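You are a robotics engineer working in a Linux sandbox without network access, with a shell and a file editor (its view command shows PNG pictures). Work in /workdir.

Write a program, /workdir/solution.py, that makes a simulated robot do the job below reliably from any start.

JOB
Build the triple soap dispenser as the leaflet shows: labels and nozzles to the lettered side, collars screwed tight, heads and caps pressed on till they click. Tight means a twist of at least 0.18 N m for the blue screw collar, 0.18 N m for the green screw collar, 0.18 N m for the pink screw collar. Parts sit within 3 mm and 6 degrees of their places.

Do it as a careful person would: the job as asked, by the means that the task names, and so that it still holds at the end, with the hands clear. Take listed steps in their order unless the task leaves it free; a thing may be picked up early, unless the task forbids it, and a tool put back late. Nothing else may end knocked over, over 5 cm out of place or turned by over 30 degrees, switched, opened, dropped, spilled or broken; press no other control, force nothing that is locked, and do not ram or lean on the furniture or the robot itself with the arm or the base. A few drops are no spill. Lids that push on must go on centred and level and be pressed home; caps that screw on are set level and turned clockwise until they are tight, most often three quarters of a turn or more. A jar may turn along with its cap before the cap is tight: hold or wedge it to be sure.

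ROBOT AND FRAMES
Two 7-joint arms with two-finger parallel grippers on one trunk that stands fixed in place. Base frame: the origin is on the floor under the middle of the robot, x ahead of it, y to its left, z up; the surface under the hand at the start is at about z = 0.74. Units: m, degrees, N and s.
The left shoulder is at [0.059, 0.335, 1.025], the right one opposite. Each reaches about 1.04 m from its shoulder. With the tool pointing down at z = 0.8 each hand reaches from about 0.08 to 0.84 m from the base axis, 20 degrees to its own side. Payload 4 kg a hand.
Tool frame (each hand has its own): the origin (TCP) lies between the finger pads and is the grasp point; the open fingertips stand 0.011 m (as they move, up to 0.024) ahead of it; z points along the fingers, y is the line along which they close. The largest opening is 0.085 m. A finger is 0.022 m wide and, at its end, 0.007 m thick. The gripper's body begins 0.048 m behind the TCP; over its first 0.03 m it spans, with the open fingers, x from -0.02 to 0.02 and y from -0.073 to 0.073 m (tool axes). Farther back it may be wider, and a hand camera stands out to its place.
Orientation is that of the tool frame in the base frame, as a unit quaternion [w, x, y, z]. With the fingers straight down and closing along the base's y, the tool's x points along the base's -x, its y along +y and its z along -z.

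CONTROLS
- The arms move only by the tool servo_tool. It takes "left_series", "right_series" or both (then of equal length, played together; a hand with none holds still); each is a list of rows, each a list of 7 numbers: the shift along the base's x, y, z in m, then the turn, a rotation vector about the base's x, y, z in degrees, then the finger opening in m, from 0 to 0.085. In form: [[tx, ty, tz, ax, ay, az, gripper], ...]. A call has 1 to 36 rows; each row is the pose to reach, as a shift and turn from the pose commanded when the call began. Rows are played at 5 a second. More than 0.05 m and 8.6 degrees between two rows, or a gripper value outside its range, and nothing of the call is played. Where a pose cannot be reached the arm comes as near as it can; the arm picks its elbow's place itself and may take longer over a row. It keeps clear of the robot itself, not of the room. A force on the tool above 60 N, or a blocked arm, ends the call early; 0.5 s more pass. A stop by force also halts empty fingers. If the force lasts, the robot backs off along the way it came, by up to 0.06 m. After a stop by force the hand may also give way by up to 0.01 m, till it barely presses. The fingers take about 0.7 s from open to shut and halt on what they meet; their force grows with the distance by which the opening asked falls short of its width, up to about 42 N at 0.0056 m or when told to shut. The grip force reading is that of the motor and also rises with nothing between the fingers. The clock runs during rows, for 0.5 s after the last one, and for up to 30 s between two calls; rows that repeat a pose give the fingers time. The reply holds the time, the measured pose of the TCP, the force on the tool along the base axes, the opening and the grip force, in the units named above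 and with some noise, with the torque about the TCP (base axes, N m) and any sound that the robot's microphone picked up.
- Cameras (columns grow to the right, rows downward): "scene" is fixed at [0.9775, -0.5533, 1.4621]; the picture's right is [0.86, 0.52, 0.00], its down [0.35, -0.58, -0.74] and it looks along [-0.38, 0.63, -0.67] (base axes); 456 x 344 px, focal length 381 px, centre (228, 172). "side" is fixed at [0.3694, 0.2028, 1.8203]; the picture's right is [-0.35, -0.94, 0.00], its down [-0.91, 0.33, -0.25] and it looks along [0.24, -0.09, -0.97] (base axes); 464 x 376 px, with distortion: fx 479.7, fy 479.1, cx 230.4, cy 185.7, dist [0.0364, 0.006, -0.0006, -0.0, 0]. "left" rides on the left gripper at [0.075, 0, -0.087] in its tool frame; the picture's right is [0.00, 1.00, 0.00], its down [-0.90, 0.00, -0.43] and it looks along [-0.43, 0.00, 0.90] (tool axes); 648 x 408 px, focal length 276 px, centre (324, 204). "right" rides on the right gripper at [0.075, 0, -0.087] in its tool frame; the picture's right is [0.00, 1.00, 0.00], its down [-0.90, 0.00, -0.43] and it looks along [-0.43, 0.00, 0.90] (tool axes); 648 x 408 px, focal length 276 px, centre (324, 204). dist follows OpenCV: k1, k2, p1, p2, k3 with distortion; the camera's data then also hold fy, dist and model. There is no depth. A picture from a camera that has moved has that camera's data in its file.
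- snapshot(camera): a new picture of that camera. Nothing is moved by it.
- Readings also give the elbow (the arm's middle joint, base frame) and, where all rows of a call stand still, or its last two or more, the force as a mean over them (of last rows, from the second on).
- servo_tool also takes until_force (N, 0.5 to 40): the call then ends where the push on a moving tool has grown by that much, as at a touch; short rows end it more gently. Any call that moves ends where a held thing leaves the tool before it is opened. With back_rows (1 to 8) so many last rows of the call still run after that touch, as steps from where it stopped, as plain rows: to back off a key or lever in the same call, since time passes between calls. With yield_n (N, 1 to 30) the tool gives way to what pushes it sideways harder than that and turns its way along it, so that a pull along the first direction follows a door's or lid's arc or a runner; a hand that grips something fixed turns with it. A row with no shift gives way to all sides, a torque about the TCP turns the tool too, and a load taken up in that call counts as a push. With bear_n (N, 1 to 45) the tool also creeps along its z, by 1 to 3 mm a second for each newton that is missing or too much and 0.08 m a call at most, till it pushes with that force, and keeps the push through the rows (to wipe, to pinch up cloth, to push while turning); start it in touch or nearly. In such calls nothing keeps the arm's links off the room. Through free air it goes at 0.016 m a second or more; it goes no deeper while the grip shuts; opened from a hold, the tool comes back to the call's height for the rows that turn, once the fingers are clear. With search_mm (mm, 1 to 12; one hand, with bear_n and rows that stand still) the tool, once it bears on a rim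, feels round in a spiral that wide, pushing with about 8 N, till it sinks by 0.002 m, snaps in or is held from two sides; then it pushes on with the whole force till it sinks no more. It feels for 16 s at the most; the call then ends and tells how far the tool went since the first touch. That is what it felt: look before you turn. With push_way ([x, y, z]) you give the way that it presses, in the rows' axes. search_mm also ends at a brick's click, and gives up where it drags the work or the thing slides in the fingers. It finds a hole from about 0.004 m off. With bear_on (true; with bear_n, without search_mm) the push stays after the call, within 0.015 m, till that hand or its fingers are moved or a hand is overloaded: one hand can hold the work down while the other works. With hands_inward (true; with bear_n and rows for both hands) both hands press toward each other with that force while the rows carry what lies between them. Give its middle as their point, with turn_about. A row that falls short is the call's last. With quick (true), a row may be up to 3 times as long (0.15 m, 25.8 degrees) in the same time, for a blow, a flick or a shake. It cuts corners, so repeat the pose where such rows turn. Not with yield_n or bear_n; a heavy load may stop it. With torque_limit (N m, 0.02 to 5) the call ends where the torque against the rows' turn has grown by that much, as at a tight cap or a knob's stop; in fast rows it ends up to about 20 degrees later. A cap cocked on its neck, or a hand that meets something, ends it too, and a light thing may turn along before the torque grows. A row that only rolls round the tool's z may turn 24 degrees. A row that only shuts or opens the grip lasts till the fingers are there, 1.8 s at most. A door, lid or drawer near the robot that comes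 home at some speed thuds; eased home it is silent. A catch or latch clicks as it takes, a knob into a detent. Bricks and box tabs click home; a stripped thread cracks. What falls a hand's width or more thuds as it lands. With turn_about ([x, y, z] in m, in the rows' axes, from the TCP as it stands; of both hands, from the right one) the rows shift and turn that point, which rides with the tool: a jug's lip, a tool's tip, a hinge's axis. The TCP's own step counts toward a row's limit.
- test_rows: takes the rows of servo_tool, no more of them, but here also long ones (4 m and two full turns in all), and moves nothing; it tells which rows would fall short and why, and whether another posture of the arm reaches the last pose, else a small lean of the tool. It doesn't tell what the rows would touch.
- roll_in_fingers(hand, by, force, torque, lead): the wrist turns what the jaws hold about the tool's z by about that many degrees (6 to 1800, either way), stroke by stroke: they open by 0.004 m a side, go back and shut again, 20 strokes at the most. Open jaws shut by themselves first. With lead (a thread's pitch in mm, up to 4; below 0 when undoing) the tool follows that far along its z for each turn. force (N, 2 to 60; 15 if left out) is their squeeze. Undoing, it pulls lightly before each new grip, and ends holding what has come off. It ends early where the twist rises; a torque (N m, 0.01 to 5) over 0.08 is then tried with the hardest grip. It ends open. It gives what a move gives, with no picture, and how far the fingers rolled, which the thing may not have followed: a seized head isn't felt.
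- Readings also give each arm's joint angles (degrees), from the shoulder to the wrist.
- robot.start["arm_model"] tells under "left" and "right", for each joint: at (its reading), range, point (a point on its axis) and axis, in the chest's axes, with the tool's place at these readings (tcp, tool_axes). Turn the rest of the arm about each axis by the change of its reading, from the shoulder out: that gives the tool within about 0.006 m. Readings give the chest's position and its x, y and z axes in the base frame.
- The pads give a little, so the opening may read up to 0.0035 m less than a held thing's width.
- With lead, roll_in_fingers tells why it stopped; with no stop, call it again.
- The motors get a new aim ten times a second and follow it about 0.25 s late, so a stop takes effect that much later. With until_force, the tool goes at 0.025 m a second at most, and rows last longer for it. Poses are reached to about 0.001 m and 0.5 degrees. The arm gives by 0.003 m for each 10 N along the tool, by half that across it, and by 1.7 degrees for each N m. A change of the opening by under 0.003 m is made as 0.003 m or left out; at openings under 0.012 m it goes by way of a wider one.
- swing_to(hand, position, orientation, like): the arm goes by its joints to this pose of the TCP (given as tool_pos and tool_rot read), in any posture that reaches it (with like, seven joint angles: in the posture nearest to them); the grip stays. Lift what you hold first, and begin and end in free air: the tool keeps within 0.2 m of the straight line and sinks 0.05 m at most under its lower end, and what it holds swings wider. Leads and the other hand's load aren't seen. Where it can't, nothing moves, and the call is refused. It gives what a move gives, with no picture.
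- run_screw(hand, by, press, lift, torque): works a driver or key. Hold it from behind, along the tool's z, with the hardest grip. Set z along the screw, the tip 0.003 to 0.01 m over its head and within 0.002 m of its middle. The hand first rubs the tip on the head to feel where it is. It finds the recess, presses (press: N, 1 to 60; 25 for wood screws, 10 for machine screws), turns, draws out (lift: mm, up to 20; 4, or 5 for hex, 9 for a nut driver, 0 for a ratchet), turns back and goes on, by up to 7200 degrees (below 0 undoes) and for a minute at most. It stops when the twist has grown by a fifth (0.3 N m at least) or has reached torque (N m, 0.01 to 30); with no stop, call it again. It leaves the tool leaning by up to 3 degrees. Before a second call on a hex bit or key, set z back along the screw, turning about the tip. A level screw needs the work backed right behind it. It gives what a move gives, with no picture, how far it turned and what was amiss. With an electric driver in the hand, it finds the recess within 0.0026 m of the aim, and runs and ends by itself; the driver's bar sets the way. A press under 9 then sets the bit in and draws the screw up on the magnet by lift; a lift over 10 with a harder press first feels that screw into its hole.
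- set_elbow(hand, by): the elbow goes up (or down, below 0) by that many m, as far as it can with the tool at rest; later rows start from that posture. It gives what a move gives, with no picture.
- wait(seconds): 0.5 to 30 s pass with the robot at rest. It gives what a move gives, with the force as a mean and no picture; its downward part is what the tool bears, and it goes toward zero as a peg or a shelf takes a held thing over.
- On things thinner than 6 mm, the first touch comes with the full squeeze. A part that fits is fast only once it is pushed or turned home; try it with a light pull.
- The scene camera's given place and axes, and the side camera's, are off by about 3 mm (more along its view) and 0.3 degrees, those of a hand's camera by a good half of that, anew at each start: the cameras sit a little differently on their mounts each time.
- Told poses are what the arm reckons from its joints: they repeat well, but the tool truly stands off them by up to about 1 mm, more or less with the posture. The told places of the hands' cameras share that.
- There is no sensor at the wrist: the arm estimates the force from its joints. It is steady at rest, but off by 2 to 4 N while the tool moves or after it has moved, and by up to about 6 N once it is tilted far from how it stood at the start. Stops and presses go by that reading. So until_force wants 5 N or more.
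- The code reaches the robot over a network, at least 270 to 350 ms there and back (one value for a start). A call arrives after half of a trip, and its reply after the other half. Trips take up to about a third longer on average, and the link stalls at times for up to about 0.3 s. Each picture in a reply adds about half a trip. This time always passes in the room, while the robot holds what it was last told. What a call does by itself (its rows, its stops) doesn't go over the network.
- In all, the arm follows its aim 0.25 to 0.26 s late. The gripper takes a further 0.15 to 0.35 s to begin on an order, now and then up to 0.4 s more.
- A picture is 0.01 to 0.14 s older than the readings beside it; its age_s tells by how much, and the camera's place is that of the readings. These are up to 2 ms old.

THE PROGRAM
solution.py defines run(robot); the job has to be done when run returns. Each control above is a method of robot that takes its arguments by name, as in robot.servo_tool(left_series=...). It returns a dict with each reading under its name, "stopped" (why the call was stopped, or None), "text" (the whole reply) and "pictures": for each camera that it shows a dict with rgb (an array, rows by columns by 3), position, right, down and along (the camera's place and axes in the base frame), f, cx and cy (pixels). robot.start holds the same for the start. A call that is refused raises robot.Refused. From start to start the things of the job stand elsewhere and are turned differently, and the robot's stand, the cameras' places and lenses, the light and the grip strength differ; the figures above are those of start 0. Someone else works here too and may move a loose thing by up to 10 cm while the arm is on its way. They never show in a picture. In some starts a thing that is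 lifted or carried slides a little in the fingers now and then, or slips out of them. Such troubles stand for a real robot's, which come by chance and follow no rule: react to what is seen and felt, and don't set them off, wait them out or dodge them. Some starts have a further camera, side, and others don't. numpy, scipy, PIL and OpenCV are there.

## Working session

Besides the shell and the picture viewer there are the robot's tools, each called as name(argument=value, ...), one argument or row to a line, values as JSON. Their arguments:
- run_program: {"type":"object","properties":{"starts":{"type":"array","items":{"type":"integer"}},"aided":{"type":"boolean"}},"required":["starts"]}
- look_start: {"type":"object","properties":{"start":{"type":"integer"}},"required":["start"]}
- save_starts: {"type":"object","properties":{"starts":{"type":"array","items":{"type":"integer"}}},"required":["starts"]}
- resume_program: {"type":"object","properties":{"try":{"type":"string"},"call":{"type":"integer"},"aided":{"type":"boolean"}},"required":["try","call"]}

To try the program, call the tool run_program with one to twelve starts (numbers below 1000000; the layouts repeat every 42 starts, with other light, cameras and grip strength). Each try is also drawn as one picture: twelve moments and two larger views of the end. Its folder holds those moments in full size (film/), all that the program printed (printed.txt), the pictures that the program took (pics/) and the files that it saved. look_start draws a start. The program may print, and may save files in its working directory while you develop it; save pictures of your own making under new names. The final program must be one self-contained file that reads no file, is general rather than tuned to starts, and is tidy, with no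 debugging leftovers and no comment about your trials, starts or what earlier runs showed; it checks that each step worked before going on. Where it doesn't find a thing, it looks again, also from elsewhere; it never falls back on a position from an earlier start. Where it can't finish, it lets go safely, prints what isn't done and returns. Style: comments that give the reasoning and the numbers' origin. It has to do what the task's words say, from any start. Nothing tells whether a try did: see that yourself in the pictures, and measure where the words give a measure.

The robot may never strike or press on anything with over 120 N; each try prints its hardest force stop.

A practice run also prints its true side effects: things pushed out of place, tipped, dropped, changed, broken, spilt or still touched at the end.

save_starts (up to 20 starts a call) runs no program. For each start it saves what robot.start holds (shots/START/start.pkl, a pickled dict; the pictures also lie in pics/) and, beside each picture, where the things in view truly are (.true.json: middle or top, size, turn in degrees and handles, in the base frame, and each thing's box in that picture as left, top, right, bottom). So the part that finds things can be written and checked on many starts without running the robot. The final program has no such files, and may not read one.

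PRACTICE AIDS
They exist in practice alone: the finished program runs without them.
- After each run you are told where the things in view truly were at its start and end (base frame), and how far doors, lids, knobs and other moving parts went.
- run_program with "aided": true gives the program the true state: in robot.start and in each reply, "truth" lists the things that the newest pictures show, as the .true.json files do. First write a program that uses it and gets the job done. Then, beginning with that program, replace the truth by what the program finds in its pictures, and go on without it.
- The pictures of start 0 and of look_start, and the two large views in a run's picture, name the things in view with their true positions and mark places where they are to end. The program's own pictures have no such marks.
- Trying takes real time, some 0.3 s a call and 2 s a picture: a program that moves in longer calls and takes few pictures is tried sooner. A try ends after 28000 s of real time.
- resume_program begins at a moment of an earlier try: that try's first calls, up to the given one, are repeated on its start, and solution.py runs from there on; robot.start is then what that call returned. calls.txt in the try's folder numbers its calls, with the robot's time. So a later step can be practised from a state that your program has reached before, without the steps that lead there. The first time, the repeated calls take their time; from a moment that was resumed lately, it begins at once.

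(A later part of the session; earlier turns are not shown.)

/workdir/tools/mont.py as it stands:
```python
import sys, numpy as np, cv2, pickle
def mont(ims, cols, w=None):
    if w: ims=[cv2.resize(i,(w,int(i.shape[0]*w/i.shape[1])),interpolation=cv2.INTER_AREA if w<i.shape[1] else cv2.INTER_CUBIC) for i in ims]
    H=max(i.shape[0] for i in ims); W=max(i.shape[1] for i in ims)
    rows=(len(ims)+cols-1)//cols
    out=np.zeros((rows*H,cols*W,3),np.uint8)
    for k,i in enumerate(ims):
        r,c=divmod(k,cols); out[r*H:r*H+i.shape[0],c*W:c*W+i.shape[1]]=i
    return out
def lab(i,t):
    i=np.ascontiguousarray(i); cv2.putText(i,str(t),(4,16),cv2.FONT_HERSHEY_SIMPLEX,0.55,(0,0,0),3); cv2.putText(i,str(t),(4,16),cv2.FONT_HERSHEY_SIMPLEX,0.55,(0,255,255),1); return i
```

```bash
cd /workdir; cat > tools/truth.py <<'EOF'
import json,glob,pickle
def truth(s):
    things={}
    for f in sorted(glob.glob(f'/workdir/shots/{s}/pics/*.true.json')):
        for t in json.load(open(f))['things']:
            key=(t['name'],tuple(t['centre']))
            things[key]={k:v for k,v in t.items() if k!='box'}
    return list(things.values())
def start(s): return pickle.load(open(f'/workdir/shots/{s}/start.pkl','rb'))
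EOF
python3 -c "
import sys; sys.path.insert(0,'tools')
from truth import *
import collections, numpy as np
by=collections.defaultdict(list)
for s in range(42):
    T=truth(s); st=start(s)
    sd=[t for t in T if t['name']=='dispenser stand'][0]
    yk=[t for t in T if t['name']=='yoke plate'][0]
    print(s,len(T),list(st['pictures']), st['pictures']['left']['rgb'].shape, st['pictures']['left']['f'],'stand',sd['centre'],sd['size'],sd['yaw'],'yoke',yk['centre'],yk['yaw'], st['chest position'], st['left_tool_pos'],st['right_tool_pos'])
    for t in T: by[t['name']].append(t)
for n,l in by.items():
    c=np.array([t['centre'] for t in l]); sz=np.array([t['size'] for t in l])
    print(n,len(l),c.min(0),c.max(0),sz.min(0),sz.max(0),set(t['tilt'] for t in l), set(k for t in l for k in t))
"
```

```text
0 16 ['scene', 'right', 'left', 'side'] (408, 648, 3) 276.4 stand [0.639, 0.11, 0.796] [0.26, 0.08, 0.113] -89.0 yoke [0.621, 0.394, 0.758] -92.0 [0.0, -0.0001, 1.0249] [0.4851, 0.2444, 1.036] [0.451, -0.0902, 1.0567]
1 16 ['scene', 'right', 'left', 'side'] (408, 648, 3) 276.4 stand [0.516, 0.01, 0.796] [0.26, 0.08, 0.113] 103.0 yoke [0.475, 0.313, 0.758] -87.0 [-0.0001, -0.0, 1.0248] [0.5132, 0.1782, 1.0388] [0.4291, -0.1652, 1.0676]
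2 16 ['scene', 'right', 'left', 'side'] (408, 648, 3) 276.4 stand [0.429, -0.031, 0.796] [0.26, 0.08, 0.113] 10.0 yoke [0.449, 0.332, 0.758] -96.0 [-0.0001, 0.0, 1.0247] [0.5363, 0.0855, 1.0184] [0.4938, -0.3273, 0.9893]
3 16 ['scene', 'right', 'left', 'side'] (408, 648, 3) 276.4 stand [0.526, 0.097, 0.796] [0.26, 0.08, 0.113] -2.0 yoke [0.463, 0.338, 0.758] -94.0 [-0.0, -0.0, 1.0247] [0.4963, 0.221, 0.9924] [0.4703, -0.2722, 1.0864]
4 16 ['scene', 'right', 'left', 'side'] (408, 648, 3) 276.4 stand [0.609, -0.014, 0.796] [0.26, 0.08, 0.113] -86.0 yoke [0.507, 0.266, 0.758] -96.0 [-0.0001, -0.0, 1.0247] [0.447, 0.1062, 1.0631] [0.4679, -0.2751, 1.0776]
5 16 ['scene', 'right', 'left', 'side'] (408, 648, 3) 276.4 stand [0.563, 0.109, 0.796] [0.26, 0.08, 0.113] -82.0 yoke [0.535, 0.416, 0.758] -100.0 [-0.0001, -0.0001, 1.0249] [0.4733, 0.2663, 1.0072] [0.4474, -0.1062, 1.0429]
6 16 ['scene', 'right', 'left', 'side'] (408, 648, 3) 276.4 stand [0.598, 0.016, 0.796] [0.26, 0.08, 0.113] 163.0 yoke [0.453, 0.238, 0.758] -111.0 [-0.0001, 0.0001, 1.0247] [0.5102, 0.1864, 1.0267] [0.4736, -0.2663, 1.0899]
7 16 ['scene', 'right', 'left', 'side'] (408, 648, 3) 276.4 stand [0.613, 0.018, 0.796] [0.26, 0.08, 0.113] 90.0 yoke [0.562, 0.326, 0.758] -85.0 [0.0, 0.0, 1.0249] [0.5033, 0.2053, 1.0355] [0.5016, -0.2083, 1.0484]
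8 16 ['scene', 'right', 'left', 'side'] (408, 648, 3) 276.4 stand [0.422, -0.039, 0.796] [0.26, 0.08, 0.113] -165.0 yoke [0.47, 0.181, 0.758] -73.0 [0.0, 0.0, 1.0247] [0.5305, 0.1174, 1.016] [0.4376, -0.322, 1.0766]
9 16 ['scene', 'right', 'left', 'side'] (408, 648, 3) 276.4 stand [0.485, -0.055, 0.796] [0.26, 0.08, 0.113] -80.0 yoke [0.451, 0.247, 0.758] -95.0 [-0.0001, -0.0001, 1.0248] [0.376, 0.0188, 1.0141] [0.4462, -0.4408, 1.0657]
10 16 ['scene', 'right', 'left', 'side'] (408, 648, 3) 276.4 stand [0.333, -0.062, 0.796] [0.26, 0.08, 0.113] 92.0 yoke [0.439, 0.222, 0.758] -80.0 [0.0001, -0.0002, 1.0247] [0.376, -0.0214, 1.0044] [0.5179, -0.5179, 1.0255]
11 16 ['scene', 'right', 'left', 'side'] (408, 648, 3) 276.4 stand [0.388, -0.037, 0.796] [0.26, 0.08, 0.113] 31.0 yoke [0.42, 0.26, 0.758] -93.0 [-0.0, -0.0, 1.0248] [0.45, 0.0945, 1.0562] [0.4522, -0.3013, 1.0626]
12 16 ['scene', 'right', 'left', 'side'] (408, 648, 3) 276.4 stand [0.411, -0.008, 0.796] [0.26, 0.08, 0.113] 37.0 yoke [0.379, 0.257, 0.758] -93.0 [0.0, 0.0, 1.0248] [0.5287, 0.1254, 1.0175] [0.4675, -0.2778, 1.0222]
13 16 ['scene', 'right', 'left', 'side'] (408, 648, 3) 276.4 stand [0.625, 0.085, 0.796] [0.26, 0.08, 0.113] 13.0 yoke [0.62, 0.34, 0.758] -90.0 [0.0, 0.0001, 1.0248] [0.4533, 0.3004, 1.084] [0.4524, -0.0816, 1.0448]
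14 16 ['scene', 'right', 'left', 'side'] (408, 648, 3) 276.4 stand [0.737, 0.169, 0.796] [0.26, 0.08, 0.113] 91.0 yoke [0.635, 0.3, 0.758] -86.0 [-0.0001, 0.0, 1.0247] [0.4571, 0.2932, 1.0293] [0.4367, -0.6188, 1.0282]
15 16 ['scene', 'right', 'left', 'side'] (408, 648, 3) 276.4 stand [0.637, 0.034, 0.796] [0.26, 0.08, 0.113] -85.0 yoke [0.57, 0.34, 0.758] -90.0 [0.0, 0.0001, 1.0246] [0.461, 0.2885, 1.0158] [0.4425, -0.1219, 1.055]
16 16 ['scene', 'right', 'left', 'side'] (408, 648, 3) 276.4 stand [0.568, 0.045, 0.796] [0.26, 0.08, 0.113] -88.0 yoke [0.516, 0.341, 0.758] -91.0 [-0.0001, -0.0001, 1.0249] [0.4773, 0.2602, 1.0537] [0.498, -0.2181, 1.0161]
17 16 ['scene', 'right', 'left', 'side'] (408, 648, 3) 276.4 stand [0.54, -0.153, 0.796] [0.26, 0.08, 0.113] 109.0 yoke [0.556, 0.213, 0.758] -95.0 [-0.0001, -0.0001, 1.0247] [0.446, 0.1088, 1.0655] [0.4575, -0.2931, 1.0387]
18 16 ['scene', 'right', 'left', 'side'] (408, 648, 3) 276.4 stand [0.674, 0.099, 0.796] [0.26, 0.08, 0.113] 83.0 yoke [0.563, 0.334, 0.758] -83.0 [0.0001, 0.0001, 1.0248] [0.4811, 0.2521, 1.064] [0.5198, -0.1587, 1.0337]
19 16 ['scene', 'right', 'left', 'side'] (408, 648, 3) 276.4 stand [0.595, -0.094, 0.796] [0.26, 0.08, 0.113] -35.0 yoke [0.57, 0.19, 0.758] -90.0 [-0.0, -0.0001, 1.0248] [0.4535, 0.078, 1.0351] [0.4964, -0.4292, 0.9909]
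20 16 ['scene', 'right', 'left', 'side'] (408, 648, 3) 276.4 stand [0.54, -0.043, 0.796] [0.26, 0.08, 0.113] -91.0 yoke [0.556, 0.27, 0.758] -78.0 [-0.0002, 0.0001, 1.0247] [0.4494, 0.0969, 1.0869] [0.4518, -0.3018, 1.073]
21 16 ['scene', 'right', 'left', 'side'] (408, 648, 3) 276.4 stand [0.66, -0.01, 0.796] [0.26, 0.08, 0.113] -90.0 yoke [0.637, 0.336, 0.758] -85.0 [0.0, -0.0001, 1.0248] [0.4465, 0.1106, 1.0692] [0.5259, -0.2492, 1.0]
22 16 ['scene', 'right', 'left', 'side'] (408, 648, 3) 276.4 stand [0.479, 0.081, 0.796] [0.26, 0.08, 0.113] -173.0 yoke [0.404, 0.283, 0.758] -90.0 [0.0, 0.0001, 1.0247] [0.4857, 0.2435, 1.065] [0.5309, -0.1153, 1.0188]
23 16 ['scene', 'right', 'left', 'side'] (408, 648, 3) 276.4 stand [0.474, 0.098, 0.796] [0.26, 0.08, 0.113] -93.0 yoke [0.427, 0.391, 0.758] -85.0 [-0.0001, -0.0001, 1.0249] [0.4916, 0.3761, 1.0651] [0.4396, -0.1343, 1.0568]
24 16 ['scene', 'right', 'left', 'side'] (408, 648, 3) 276.4 stand [0.666, -0.121, 0.796] [0.26, 0.08, 0.113] -117.0 yoke [0.521, 0.195, 0.758] -91.0 [-0.0002, 0.0, 1.0249] [0.5421, 0.0421, 1.0868] [0.4519, -0.3024, 1.0887]
25 16 ['scene', 'right', 'left', 'side'] (408, 648, 3) 276.4 stand [0.515, 0.055, 0.796] [0.26, 0.08, 0.113] -93.0 yoke [0.419, 0.344, 0.758] -82.0 [-0.0001, -0.0, 1.0249] [0.515, 0.1733, 1.0342] [0.4682, -0.2761, 1.0754]
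26 16 ['scene', 'right', 'left', 'side'] (408, 648, 3) 276.4 stand [0.54, 0.052, 0.796] [0.26, 0.08, 0.113] -149.0 yoke [0.478, 0.418, 0.758] -95.0 [0.0, -0.0002, 1.0248] [0.4598, 0.2896, 1.0561] [0.5322, -0.1099, 1.0198]
27 16 ['scene', 'right', 'left', 'side'] (408, 648, 3) 276.4 stand [0.575, -0.075, 0.796] [0.26, 0.08, 0.113] 121.0 yoke [0.381, 0.192, 0.758] -90.0 [-0.0, -0.0, 1.0248] [0.5319, 0.1112, 1.0006] [0.4413, -0.3172, 1.0682]
28 16 ['scene', 'right', 'left', 'side'] (408, 648, 3) 276.4 stand [0.453, 0.022, 0.796] [0.26, 0.08, 0.113] -157.0 yoke [0.427, 0.266, 0.758] -84.0 [0.0002, 0.0001, 1.0249] [0.4962, 0.2207, 1.0275] [0.4154, -0.1984, 1.0951]
29 16 ['scene', 'right', 'left', 'side'] (408, 648, 3) 276.4 stand [0.668, 0.004, 0.796] [0.26, 0.08, 0.113] 44.0 yoke [0.619, 0.302, 0.758] -78.0 [0.0, -0.0001, 1.0249] [0.5036, 0.2031, 1.0219] [0.4779, -0.2574, 1.0634]
30 16 ['scene', 'right', 'left', 'side'] (408, 648, 3) 276.4 stand [0.534, 0.041, 0.796] [0.26, 0.08, 0.113] -26.0 yoke [0.548, 0.297, 0.758] -101.0 [-0.0002, 0.0, 1.0249] [0.4371, 0.3234, 1.081] [0.4515, -0.0878, 1.0686]
31 16 ['scene', 'right', 'left', 'side'] (408, 648, 3) 276.4 stand [0.517, -0.02, 0.796] [0.26, 0.08, 0.113] -79.0 yoke [0.413, 0.293, 0.758] -100.0 [-0.0001, 0.0001, 1.0251] [0.4276, 0.1694, 1.0685] [0.4833, -0.2485, 0.9904]
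32 16 ['scene', 'right', 'left', 'side'] (408, 648, 3) 276.4 stand [0.542, 0.091, 0.796] [0.26, 0.08, 0.113] -83.0 yoke [0.393, 0.382, 0.758] -63.0 [0.0001, 0.0002, 1.0247] [0.4206, 0.186, 1.0737] [0.4991, -0.2161, 0.997]
33 16 ['scene', 'right', 'left', 'side'] (408, 648, 3) 276.4 stand [0.674, -0.158, 0.796] [0.26, 0.08, 0.113] 18.0 yoke [0.651, 0.224, 0.758] -96.0 [-0.0001, 0.0, 1.0247] [0.4426, 0.1213, 1.0466] [0.479, -0.2571, 1.0089]
34 16 ['scene', 'right', 'left', 'side'] (408, 648, 3) 276.4 stand [0.619, -0.021, 0.796] [0.26, 0.08, 0.113] -93.0 yoke [0.501, 0.315, 0.758] -96.0 [-0.0003, 0.0001, 1.0245] [0.5156, 0.1738, 0.9921] [0.4167, -0.1942, 1.0938]
35 16 ['scene', 'right', 'left', 'side'] (408, 648, 3) 276.4 stand [0.487, 0.061, 0.796] [0.26, 0.08, 0.113] -94.0 yoke [0.391, 0.385, 0.758] -82.0 [0.0, -0.0001, 1.0248] [0.5086, 0.1931, 1.0342] [0.4754, -0.2632, 1.0711]
36 16 ['scene', 'right', 'left', 'side'] (408, 648, 3) 276.4 stand [0.616, -0.006, 0.796] [0.26, 0.08, 0.113] -97.0 yoke [0.556, 0.335, 0.758] -101.0 [-0.0, 0.0001, 1.0249] [0.5149, 0.1743, 1.0062] [0.5286, -0.3375, 1.0067]
37 16 ['scene', 'right', 'left', 'side'] (408, 648, 3) 276.4 stand [0.446, -0.052, 0.796] [0.26, 0.08, 0.113] -3.0 yoke [0.481, 0.17, 0.758] -88.0 [0.0, 0.0001, 1.0247] [0.5202, 0.1582, 1.0216] [0.4259, -0.1731, 1.0704]
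38 16 ['scene', 'right', 'left', 'side'] (408, 648, 3) 276.4 stand [0.425, 0.074, 0.796] [0.26, 0.08, 0.113] 143.0 yoke [0.426, 0.374, 0.758] -80.0 [0.0002, -0.0001, 1.0246] [0.4561, 0.2956, 1.0881] [0.4414, -0.128, 1.0528]
39 16 ['scene', 'right', 'left', 'side'] (408, 648, 3) 276.4 stand [0.512, -0.143, 0.796] [0.26, 0.08, 0.113] 89.0 yoke [0.521, 0.18, 0.758] -103.0 [0.0, 0.0, 1.0249] [0.4495, 0.0964, 1.0466] [0.4462, -0.3105, 1.0837]
40 16 ['scene', 'right', 'left', 'side'] (408, 648, 3) 276.4 stand [0.464, -0.02, 0.796] [0.26, 0.08, 0.113] 33.0 yoke [0.399, 0.281, 0.758] -84.0 [0.0, -0.0001, 1.025] [0.5271, 0.1331, 1.0069] [0.4816, -0.2519, 1.0445]
41 16 ['scene', 'right', 'left', 'side'] (408, 648, 3) 276.4 stand [0.57, -0.177, 0.796] [0.26, 0.08, 0.113] -175.0 yoke [0.487, 0.218, 0.758] -103.0 [0.0001, 0.0001, 1.0247] [0.5385, 0.0742, 1.0282] [0.4891, -0.3787, 1.0425]
dispenser stand 42 [ 0.333 -0.177  0.796] [0.737 0.169 0.796] [0.26  0.08  0.113] [0.26  0.08  0.113] {0} {'tilt', 'foot_top_z', 'centre', 'size', 'yaw', 'name'}
blue dispenser bottle 42 [ 0.277 -0.024  0.796] [0.781 0.499 0.796] [0.048 0.048 0.113] [0.048 0.048 0.113] {0} {'tilt', 'foot_top_z', 'centre', 'size', 'yaw', 'name'}
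pump insert 126 [ 0.42  -0.493  0.812] [ 0.789 -0.103  0.812] [0.027 0.027 0.12 ] [0.027 0.027 0.12 ] {0} {'tilt', 'foot_top_z', 'centre', 'size', 'yaw', 'name'}
green dispenser bottle 42 [0.283 0.079 0.796] [0.788 0.532 0.796] [0.048 0.048 0.113] [0.048 0.048 0.113] {0} {'tilt', 'foot_top_z', 'centre', 'size', 'yaw', 'name'}
pink dispenser bottle 42 [ 0.277 -0.157  0.796] [0.78  0.506 0.796] [0.048 0.048 0.113] [0.048 0.048 0.113] {0} {'tilt', 'foot_top_z', 'centre', 'size', 'yaw', 'name'}
yoke plate 42 [0.379 0.17  0.758] [0.651 0.418 0.758] [0.254 0.048 0.008] [0.254 0.048 0.008] {0} {'tilt', 'foot_top_z', 'centre', 'size', 'yaw', 'name'}
blue screw collar 42 [ 0.297 -0.548  0.749] [0.876 0.137 0.749] [0.034 0.034 0.018] [0.034 0.034 0.018] {0} {'tilt', 'foot_top_z', 'centre', 'size', 'yaw', 'name'}
blue pump head 42 [ 0.319 -0.529  0.75 ] [0.854 0.05  0.75 ] [0.024 0.048 0.02 ] [0.024 0.048 0.02 ] {0} {'tilt', 'foot_top_z', 'centre', 'size', 'yaw', 'name'}
green screw collar 42 [ 0.28  -0.575  0.749] [0.802 0.03  0.749] [0.034 0.034 0.018] [0.034 0.034 0.018] {0} {'tilt', 'foot_top_z', 'centre', 'size', 'yaw', 'name'}
green pump head 42 [ 0.289 -0.516  0.75 ] [0.775 0.122 0.75 ] [0.024 0.048 0.02 ] [0.024 0.048 0.02 ] {0} {'tilt', 'foot_top_z', 'centre', 'size', 'yaw', 'name'}
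pink screw collar 42 [ 0.284 -0.501  0.749] [0.843 0.215 0.749] [0.034 0.034 0.018] [0.034 0.034 0.018] {0} {'tilt', 'foot_top_z', 'centre', 'size', 'yaw', 'name'}
pink pump head 42 [ 0.239 -0.505  0.75 ] [0.831 0.078 0.75 ] [0.024 0.048 0.02 ] [0.024 0.048 0.02 ] {0} {'tilt', 'foot_top_z', 'centre', 'size', 'yaw', 'name'}
lock cap 84 [ 0.255 -0.131  0.749] [0.799 0.512 0.749] [0.021 0.021 0.019] [0.021 0.021 0.019] {0} {'tilt', 'foot_top_z', 'centre', 'size', 'yaw', 'name'}
```

```bash
cd /workdir; python3 -c "
import sys; sys.path.insert(0,'tools')
from mont import *
for name,rng in (('a',range(0,12)),('b',range(12,24)),('c',range(24,36))):
  ims=[]
  for s in rng:
    p=pickle.load(open(f'shots/{s}/start.pkl','rb'))['pictures']
    ims.append(lab(p['side']['rgb'][:,:,::-1],f'{s}'))
  cv2.imwrite(f'view/{name}.png',mont(ims,4))
"
```

```text
(no output)
```

View /workdir/view/a.png

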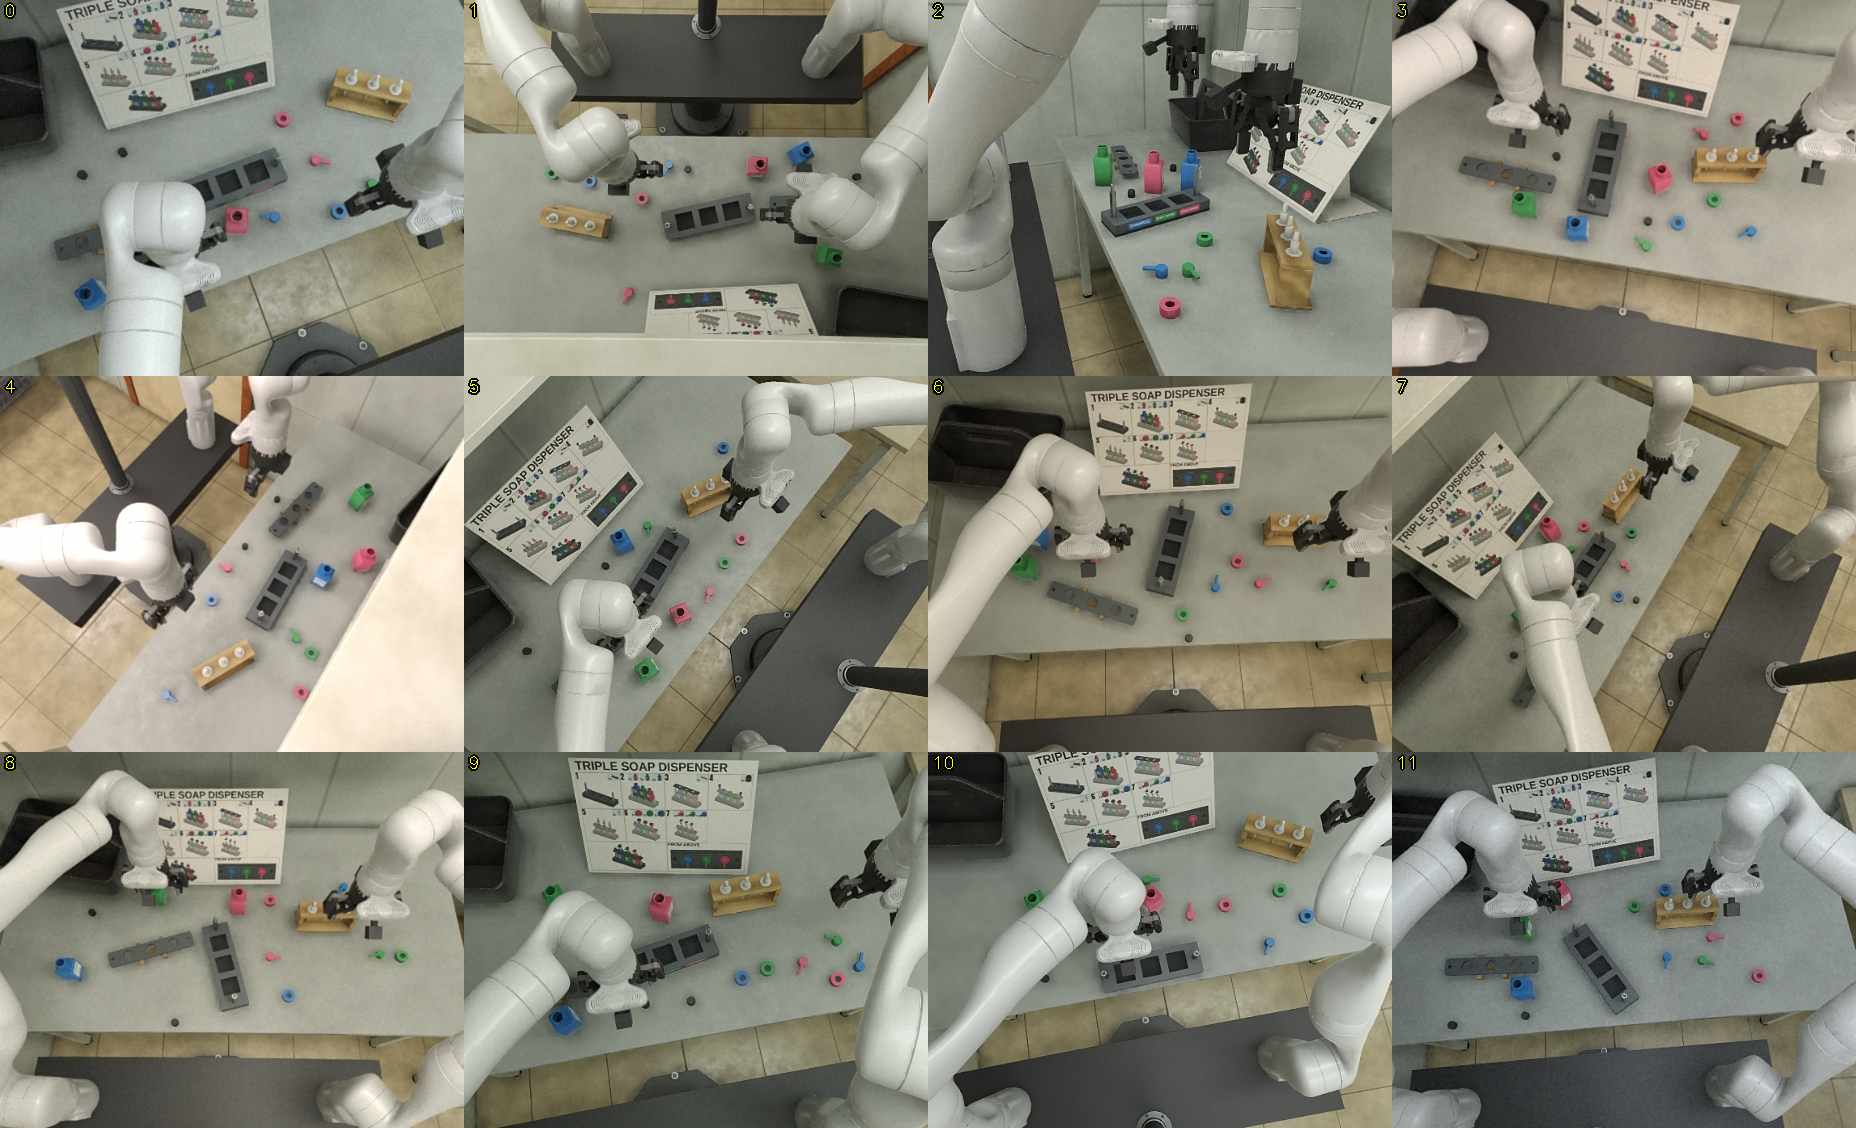

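View /workdir/view/b.png

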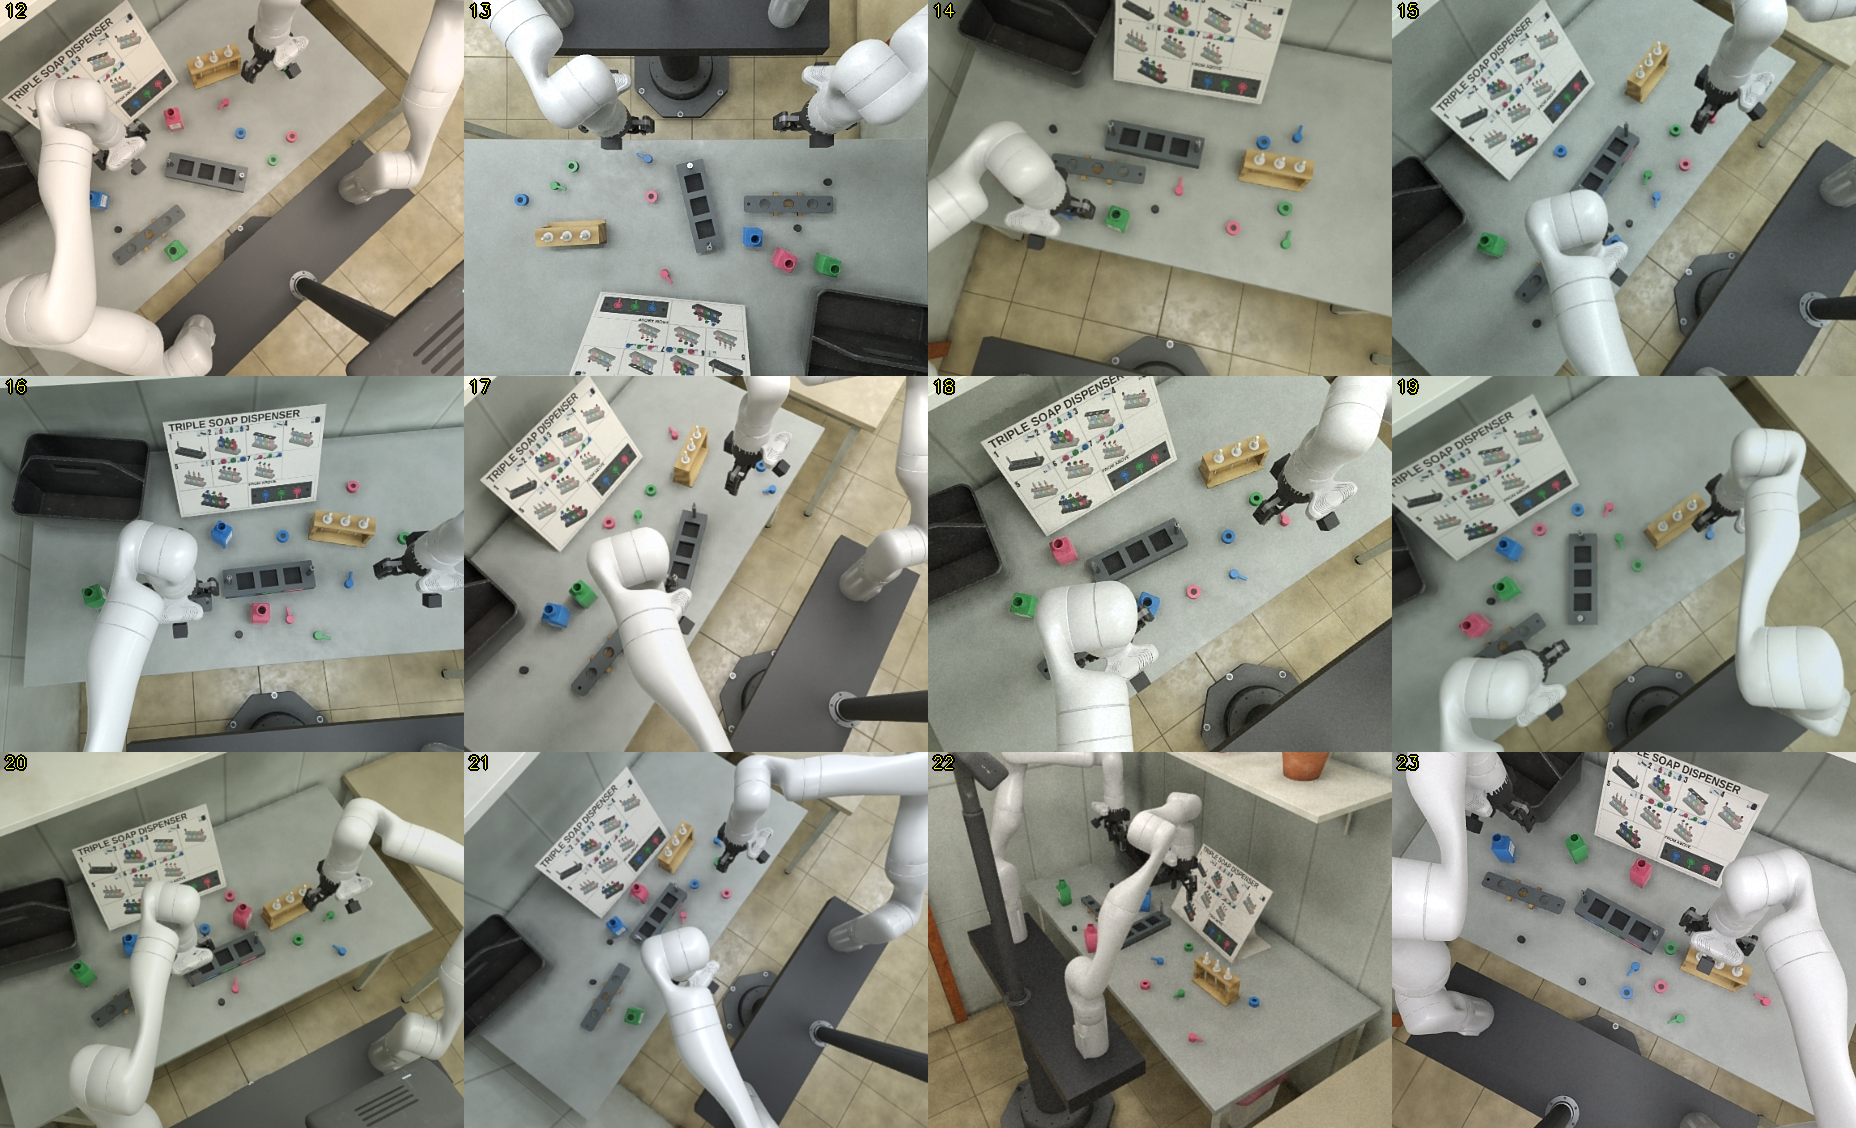

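look_start(
  start=1,
)

```text
time_s: 0.0
left_tool_pos: [0.5132, 0.1782, 1.0388]
left_tool_rot: [0.0, 0.0, 1.0, 0.0]
left_wrist_force: [0.0, 0.0, 0.0]
left_torque: [0.0, 0.0, 0.0]
left_grip_width: 0.0852
left_grip_force: 0.1
left_joint angles: [-9.4, 31.1, -48.0, 76.3, 22.8, 82.4, 142.7]
left_elbow: [0.2689, 0.3719, 1.3881]
right_tool_pos: [0.4291, -0.1652, 1.0676]
right_tool_rot: [0.0, 0.0, 1.0, 0.0]
right_wrist_force: [0.0, 0.0, 0.0]
right_torque: [0.0, 0.0, 0.0]
right_grip_width: 0.0852
right_grip_force: 0.1
right_joint angles: [-8.5, 18.0, -44.4, 86.4, 12.6, 80.7, 143.5]
right_elbow: [0.183, -0.356, 1.4259]
chest position: [-0.0001, -0.0, 1.0248]
chest axes: [[1.0, 0.0, 0.0], [0.0, 1.0, 0.0], [0.0, 0.0, 1.0]]
pictures: runs/004_start1/pics/000_scene.png, runs/004_start1/pics/000_right.png, runs/004_start1/pics/000_left.png, runs/004_start1/pics/000_side.png
```

```bash
cd /workdir; cat > tools/explib.py <<'EOF'
import numpy as np, pickle, cv2
from scipy.spatial.transform import Rotation as Rot
def quat2R(q): return Rot.from_quat([q[1],q[2],q[3],q[0]]).as_matrix()
def R2quat(R):
    q=Rot.from_matrix(R).as_quat(); return [float(q[3]),float(q[0]),float(q[1]),float(q[2])]
DOWN=np.diag([-1.,1,-1])
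def Rz(a): return Rot.from_euler('z',a,degrees=True).as_matrix()
def Ry(a): return Rot.from_euler('y',a,degrees=True).as_matrix()
def down(yaw,tilt=0): return Rz(yaw)@Ry(-tilt)@DOWN
class X:
    def __init__(s,robot):
        s.r=robot; s.last=robot.start; s.g={'left':0.085,'right':0.085}; s.n=0
    def pose(s,h): return np.array(s.last[h+'_tool_pos']),quat2R(s.last[h+'_tool_rot'])
    def move(s,h,p,R=None,g=None,step=0.04,astep=8.0,hold=0,show=False,**kw):
        p0,R0=s.pose(h)
        if R is None: R=R0
        if g is not None: s.g[h]=g
        d=np.array(p)-p0; rv=Rot.from_matrix(R@R0.T).as_rotvec(degrees=True)
        n=int(max(1,np.ceil(np.linalg.norm(d)/step),np.ceil(np.linalg.norm(rv)/astep)))
        rows=[[*map(float,d*k/n),*map(float,rv*k/n),s.g[h]] for k in range(1,n+1)]
        rows+=[rows[-1]]*hold
        s.last=s.r.servo_tool(**{h+'_series':rows},**kw)
        if show or s.last['stopped']: print(s.last['text'])
        return s.last
    def snap(s,h,name):
        r=s.r.snapshot(camera=h)
        pic=dict(r['pictures'][h]); pic['tool']=s.pose(h) if h in('left','right') else None
        pickle.dump(pic,open(f'{name}.pkl','wb'))
        cv2.imwrite(f'{name}.png',pic['rgb'][:,:,::-1])
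        return r
def things(r):
    t=r['truth']
    return t
EOF
cat tools/explib.py > solution.py; cat >> solution.py <<'EOF'
def run(robot):
    x=X(robot)
    print(type(robot.start['truth']), str(robot.start['truth'])[:1500])
    print([a for a in dir(robot) if not a.startswith('_')])
    r=x.move('right',[0.45,-0.35,1.05],show=True)
    print(r.keys(), r['pictures'].keys())
    r=x.move('left',[0.72,0.20,1.05],down(0,45),show=True)
    r=x.snap('left','leaf0'); print(r.keys(), r['text'])
    for k,(y,z,xx) in enumerate([(0.20,1.0,0.86),(0.06,1.0,0.86),(0.20,0.90,0.82),(0.06,0.90,0.82)]):
        x.move('left',[xx,y,z],down(0,50))
        x.snap('left',f'leaf{k+1}')
    x.move('left',[0.7,0.2,1.05],down(0,0))
    x.move('left',[0.65,0.2,0.92],down(0,0)); x.snap('left','post')
    x.move('left',[0.65,0.39,0.92],down(0,0))
    x.move('left',[0.68,0.39,0.82],down(0,0)); x.snap('left','yoke')
    x.move('left',[0.79,0.37,0.82],down(0,0)); x.snap('left','caps')
    x.move('left',[0.6,0.37,1.05],down(0,0))
    x.move('right',[0.72,-0.27,0.93],down(55,0)); x.snap('right','rack')
    x.move('right',[0.62,-0.2,0.9],down(-35,45)); x.snap('right','rack2')
    x.move('right',[0.63,-0.11,0.95],down(0,0))
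    x.move('right',[0.63,-0.11,0.79],down(0,0)); x.snap('right','head')
    x.move('right',[0.51,-0.10,0.79],down(0,0)); x.snap('right','collar')
    x.move('right',[0.51,-0.10,0.95],down(0,0))
    x.move('right',[0.60,-0.06,0.9],down(0,45)); x.snap('right','post2')
EOF
```

```text
(no output)
```

run_program(
  starts=[0],
  aided=true,
)

```text
start 0: the program ran to its end; ended at 49 s after 32 calls; force stops 0; side effects: none; picture: runs/005_start0/film.png
truly, at the start (base frame, m): dispenser stand middle [0.639, 0.11, 0.796], turned -89.0 degrees; blue dispenser bottle middle [0.502, 0.462, 0.796], turned 18.0 degrees; pump insert middle [0.752, -0.226, 0.812], turned -125.0 degrees; green dispenser bottle middle [0.548, 0.288, 0.796], turned 78.0 degrees; pump insert middle [0.723, -0.267, 0.812], turned -125.0 degrees; pink dispenser bottle middle [0.544, 0.126, 0.796], turned 158.0 degrees; pump insert middle [0.695, -0.308, 0.812], turned -125.0 degrees; yoke plate middle [0.621, 0.394, 0.758], turned -92.0 degrees; blue screw collar middle [0.492, -0.102, 0.749], turned -97.0 degrees; blue pump head middle [0.535, 0.05, 0.75], turned 154.0 degrees; green screw collar middle [0.545, -0.338, 0.749], turned -135.0 degrees; green pump head middle [0.513, -0.196, 0.75], turned -102.0 degrees; pink screw collar middle [0.745, -0.067, 0.749], turned -17.0 degrees; pink pump head middle [0.616, -0.11, 0.75], turned -32.0 degrees; lock cap middle [0.799, 0.318, 0.749], turned 87.0 degrees; lock cap middle [0.778, 0.421, 0.749], turned 14.0 degrees
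truly, at the end (base frame, m): dispenser stand middle [0.639, 0.11, 0.796], turned -89.0 degrees; blue dispenser bottle middle [0.502, 0.462, 0.796], turned 18.0 degrees; pump insert middle [0.752, -0.226, 0.812], turned -125.0 degrees; green dispenser bottle middle [0.548, 0.288, 0.796], turned 78.0 degrees; pump insert middle [0.723, -0.267, 0.812], turned -125.0 degrees; pink dispenser bottle middle [0.544, 0.126, 0.796], turned 158.0 degrees; pump insert middle [0.695, -0.308, 0.812], turned -125.0 degrees; yoke plate middle [0.621, 0.394, 0.758], turned -92.0 degrees; blue screw collar middle [0.492, -0.102, 0.749], turned -97.0 degrees; blue pump head middle [0.535, 0.05, 0.75], turned 154.0 degrees; green screw collar middle [0.545, -0.338, 0.749], turned -135.0 degrees; green pump head middle [0.513, -0.196, 0.75], turned -102.0 degrees; pink screw collar middle [0.745, -0.067, 0.749], turned -17.0 degrees; pink pump head middle [0.616, -0.11, 0.75], turned -32.0 degrees; lock cap middle [0.799, 0.318, 0.749], turned 87.0 degrees; lock cap middle [0.778, 0.421, 0.749], turned 14.0 degrees
ze': [0.254, 0.048, 0.008], 'yaw': -92.0, 'tilt': 0, 'foot_top_z': [0.754, 0.762]}, {'name': 'blue screw collar', 'centre': [0.492, -0.102, 0.749], 'size': [0.034, 0.034, 0.018], 'yaw': -97.0, 'tilt': 0, 'foot_top_z': [0.74, 0.758]}, {'name': 'blue pump head', 'centre': [0.535, 0.05, 0.75], 'size': [0.024, 0.048, 0.02], 'yaw': 154.0, 'tilt': 0, 'foot_top_z': [0.74, 0.76]}, {'name': 'green screw colla
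['Refused', 'start']
time_s: 2.3
left_tool_pos: [0.4851, 0.2445, 1.036]
left_tool_rot: [0.0, 0.0, 1.0, 0.0]
left_wrist_force: [-0.1, -0.6, 0.1]
left_torque: [0.08, 0.01, -0.04]
left_grip_width: 0.0852
left_grip_force: 0.0
left_joint angles: [-8.7, 20.4, -28.4, 86.0, 9.9, 76.1, 159.5]
left_elbow: [0.2021, 0.3579, 1.42]
right_tool_pos: [0.45, -0.3501, 1.0502]
right_tool_rot: [0.001, 0.0, 1.0, 0.001]
right_wrist_force: [-0.4, 0.3, -0.7]
right_torque: [0.11, -0.14, -0.07]
right_grip_width: 0.0852
right_grip_force: 0.2
right_joint angles: [-27.7, 14.2, -31.4, 91.7, 7.5, 76.1, 175.3]
right_elbow: [0.1461, -0.3819, 1.434]
right joints allow a turn about the tool's z of: [360.0, 0.0]
chest position: [0.0, -0.0001, 1.0249]
chest axes: [[1.0, -0.0001, 0.0], [0.0001, 1.0, 0.0], [0.0, 0.0, 1.0]]
dict_keys(['stopped', 'text', 'time_s', 'left_tool_pos', 'left_tool_rot', 'left_wrist_force', 'left_torque', 'left_grip_width', 'left_grip_force', 'left_joint angles', 'left_elbow', 'right_tool_pos', 'right_tool_rot', 'right_wrist_force', 'right_torque', 'right_grip_width', 'right_grip_force', 'right_joint angles', 'right_elbow', "right joints allow a turn about the tool's z of", 'chest position', 'chest axes', 'truth', 'pictures']) dict_keys([])
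time_s: 4.3
left_tool_pos: [0.7205, 0.1996, 1.0512]
left_tool_rot: [0.382, 0.0, 0.924, 0.0]
left_wrist_force: [0.8, -0.3, 2.7]
left_torque: [0.06, 0.41, 0.02]
left_grip_width: 0.0852
left_grip_force: 0.2
left_joint angles: [7.4, 25.8, -13.1, 90.3, 42.5, 26.5, 130.8]
left_elbow: [0.2411, 0.312, 1.4041]
right_tool_pos: [0.4498, -0.3503, 1.0501]
right_tool_rot: [0.001, 0.0, 1.0, 0.0]
right_wrist_force: [-0.1, 0.8, -1.1]
right_torque: [0.04, -0.07, -0.11]
right_grip_width: 0.0852
right_grip_force: 0.1
right_joint angles: [-27.5, 14.2, -31.2, 91.7, 7.6, 76.2, 175.3]
right_elbow: [0.1461, -0.3819, 1.434]
left joints allow a turn about the tool's z of: [60.0, -360.0]
chest position: [-0.0001, -0.0001, 1.0249]
chest axes: [[1.0, 0.0, 0.0001], [0.0, 1.0, 0.0], [-0.0001, 0.0, 1.0]]
dict_keys(['stopped', 'text', 'taken', 'truth', 'pictures']) taken
```

```bash
cd /workdir; ls runs/005_start0 runs/005_start0/*/ | head -80; cat runs/005_start0/calls.txt | head -40
```

```text
runs/005_start0:
calls.txt
caps.pkl
caps.png
collar.pkl
collar.png
film
film.png
head.pkl
head.png
leaf0.pkl
leaf0.png
leaf1.pkl
leaf1.png
leaf2.pkl
leaf2.png
leaf3.pkl
leaf3.png
leaf4.pkl
leaf4.png
pics
post.pkl
post.png
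post2.pkl
post2.png
printed.txt
rack.pkl
rack.png
rack2.pkl
rack2.png
solution.py
yoke.pkl
yoke.png

runs/005_start0/film/:
00_0s.png
01_7s.png
02_7s.png
03_12s.png
04_19s.png
05_25s.png
06_25s.png
07_30s.png
08_37s.png
09_44s.png
10_44s.png
11_49s.png

runs/005_start0/pics/:
000_left.json
000_left.png
000_right.json
000_right.png
000_scene.json
000_scene.png
000_side.json
000_side.png
003_left.json
003_left.png
006_left.json
006_left.png
008_left.json
008_left.png
010_left.json
010_left.png
013_left.json
013_left.png
017_left.json
017_left.png
021_left.json
021_left.png
023_left.json
023_left.png
027_right.json
027_right.png
030_right.json
030_right.png
033_right.json
033_right.png
036_right.json
1 2.3 s servo_tool
2 4.3 s servo_tool
3 4.7 s snapshot
4 6.6 s servo_tool
5 7.0 s snapshot
6 9.1 s servo_tool
7 9.5 s snapshot
8 11.5 s servo_tool
9 11.8 s snapshot
10 14.5 s servo_tool
11 14.8 s snapshot
12 18.7 s servo_tool
13 20.8 s servo_tool
14 21.1 s snapshot
15 23.1 s servo_tool
16 24.6 s servo_tool
17 24.9 s snapshot
18 27.4 s servo_tool
19 27.8 s snapshot
20 30.5 s servo_tool
21 33.5 s servo_tool
22 33.9 s snapshot
23 37.1 s servo_tool
24 37.4 s snapshot
25 40.1 s servo_tool
26 41.7 s servo_tool
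27 42.0 s snapshot
28 43.9 s servo_tool
29 44.2 s snapshot
30 46.4 s servo_tool
31 48.4 s servo_tool
32 48.8 s snapshot
```

```bash
cd /workdir; python3 -c "
import sys; sys.path.insert(0,'tools')
from mont import *
d='runs/005_start0/'
ims=[lab(cv2.imread(d+n+'.png')[::-1,::-1],n) for n in ['leaf0','leaf1','leaf2','leaf3']]
cv2.imwrite('view/a.png',mont(ims,2,972))
ims=[lab(cv2.imread(d+n+'.png')[::-1,::-1],n) for n in ['post','post2','yoke','caps','rack','rack2','head','collar','leaf4']]
cv2.imwrite('view/b.png',mont(ims,3))
"
```

```text
(no output)
```

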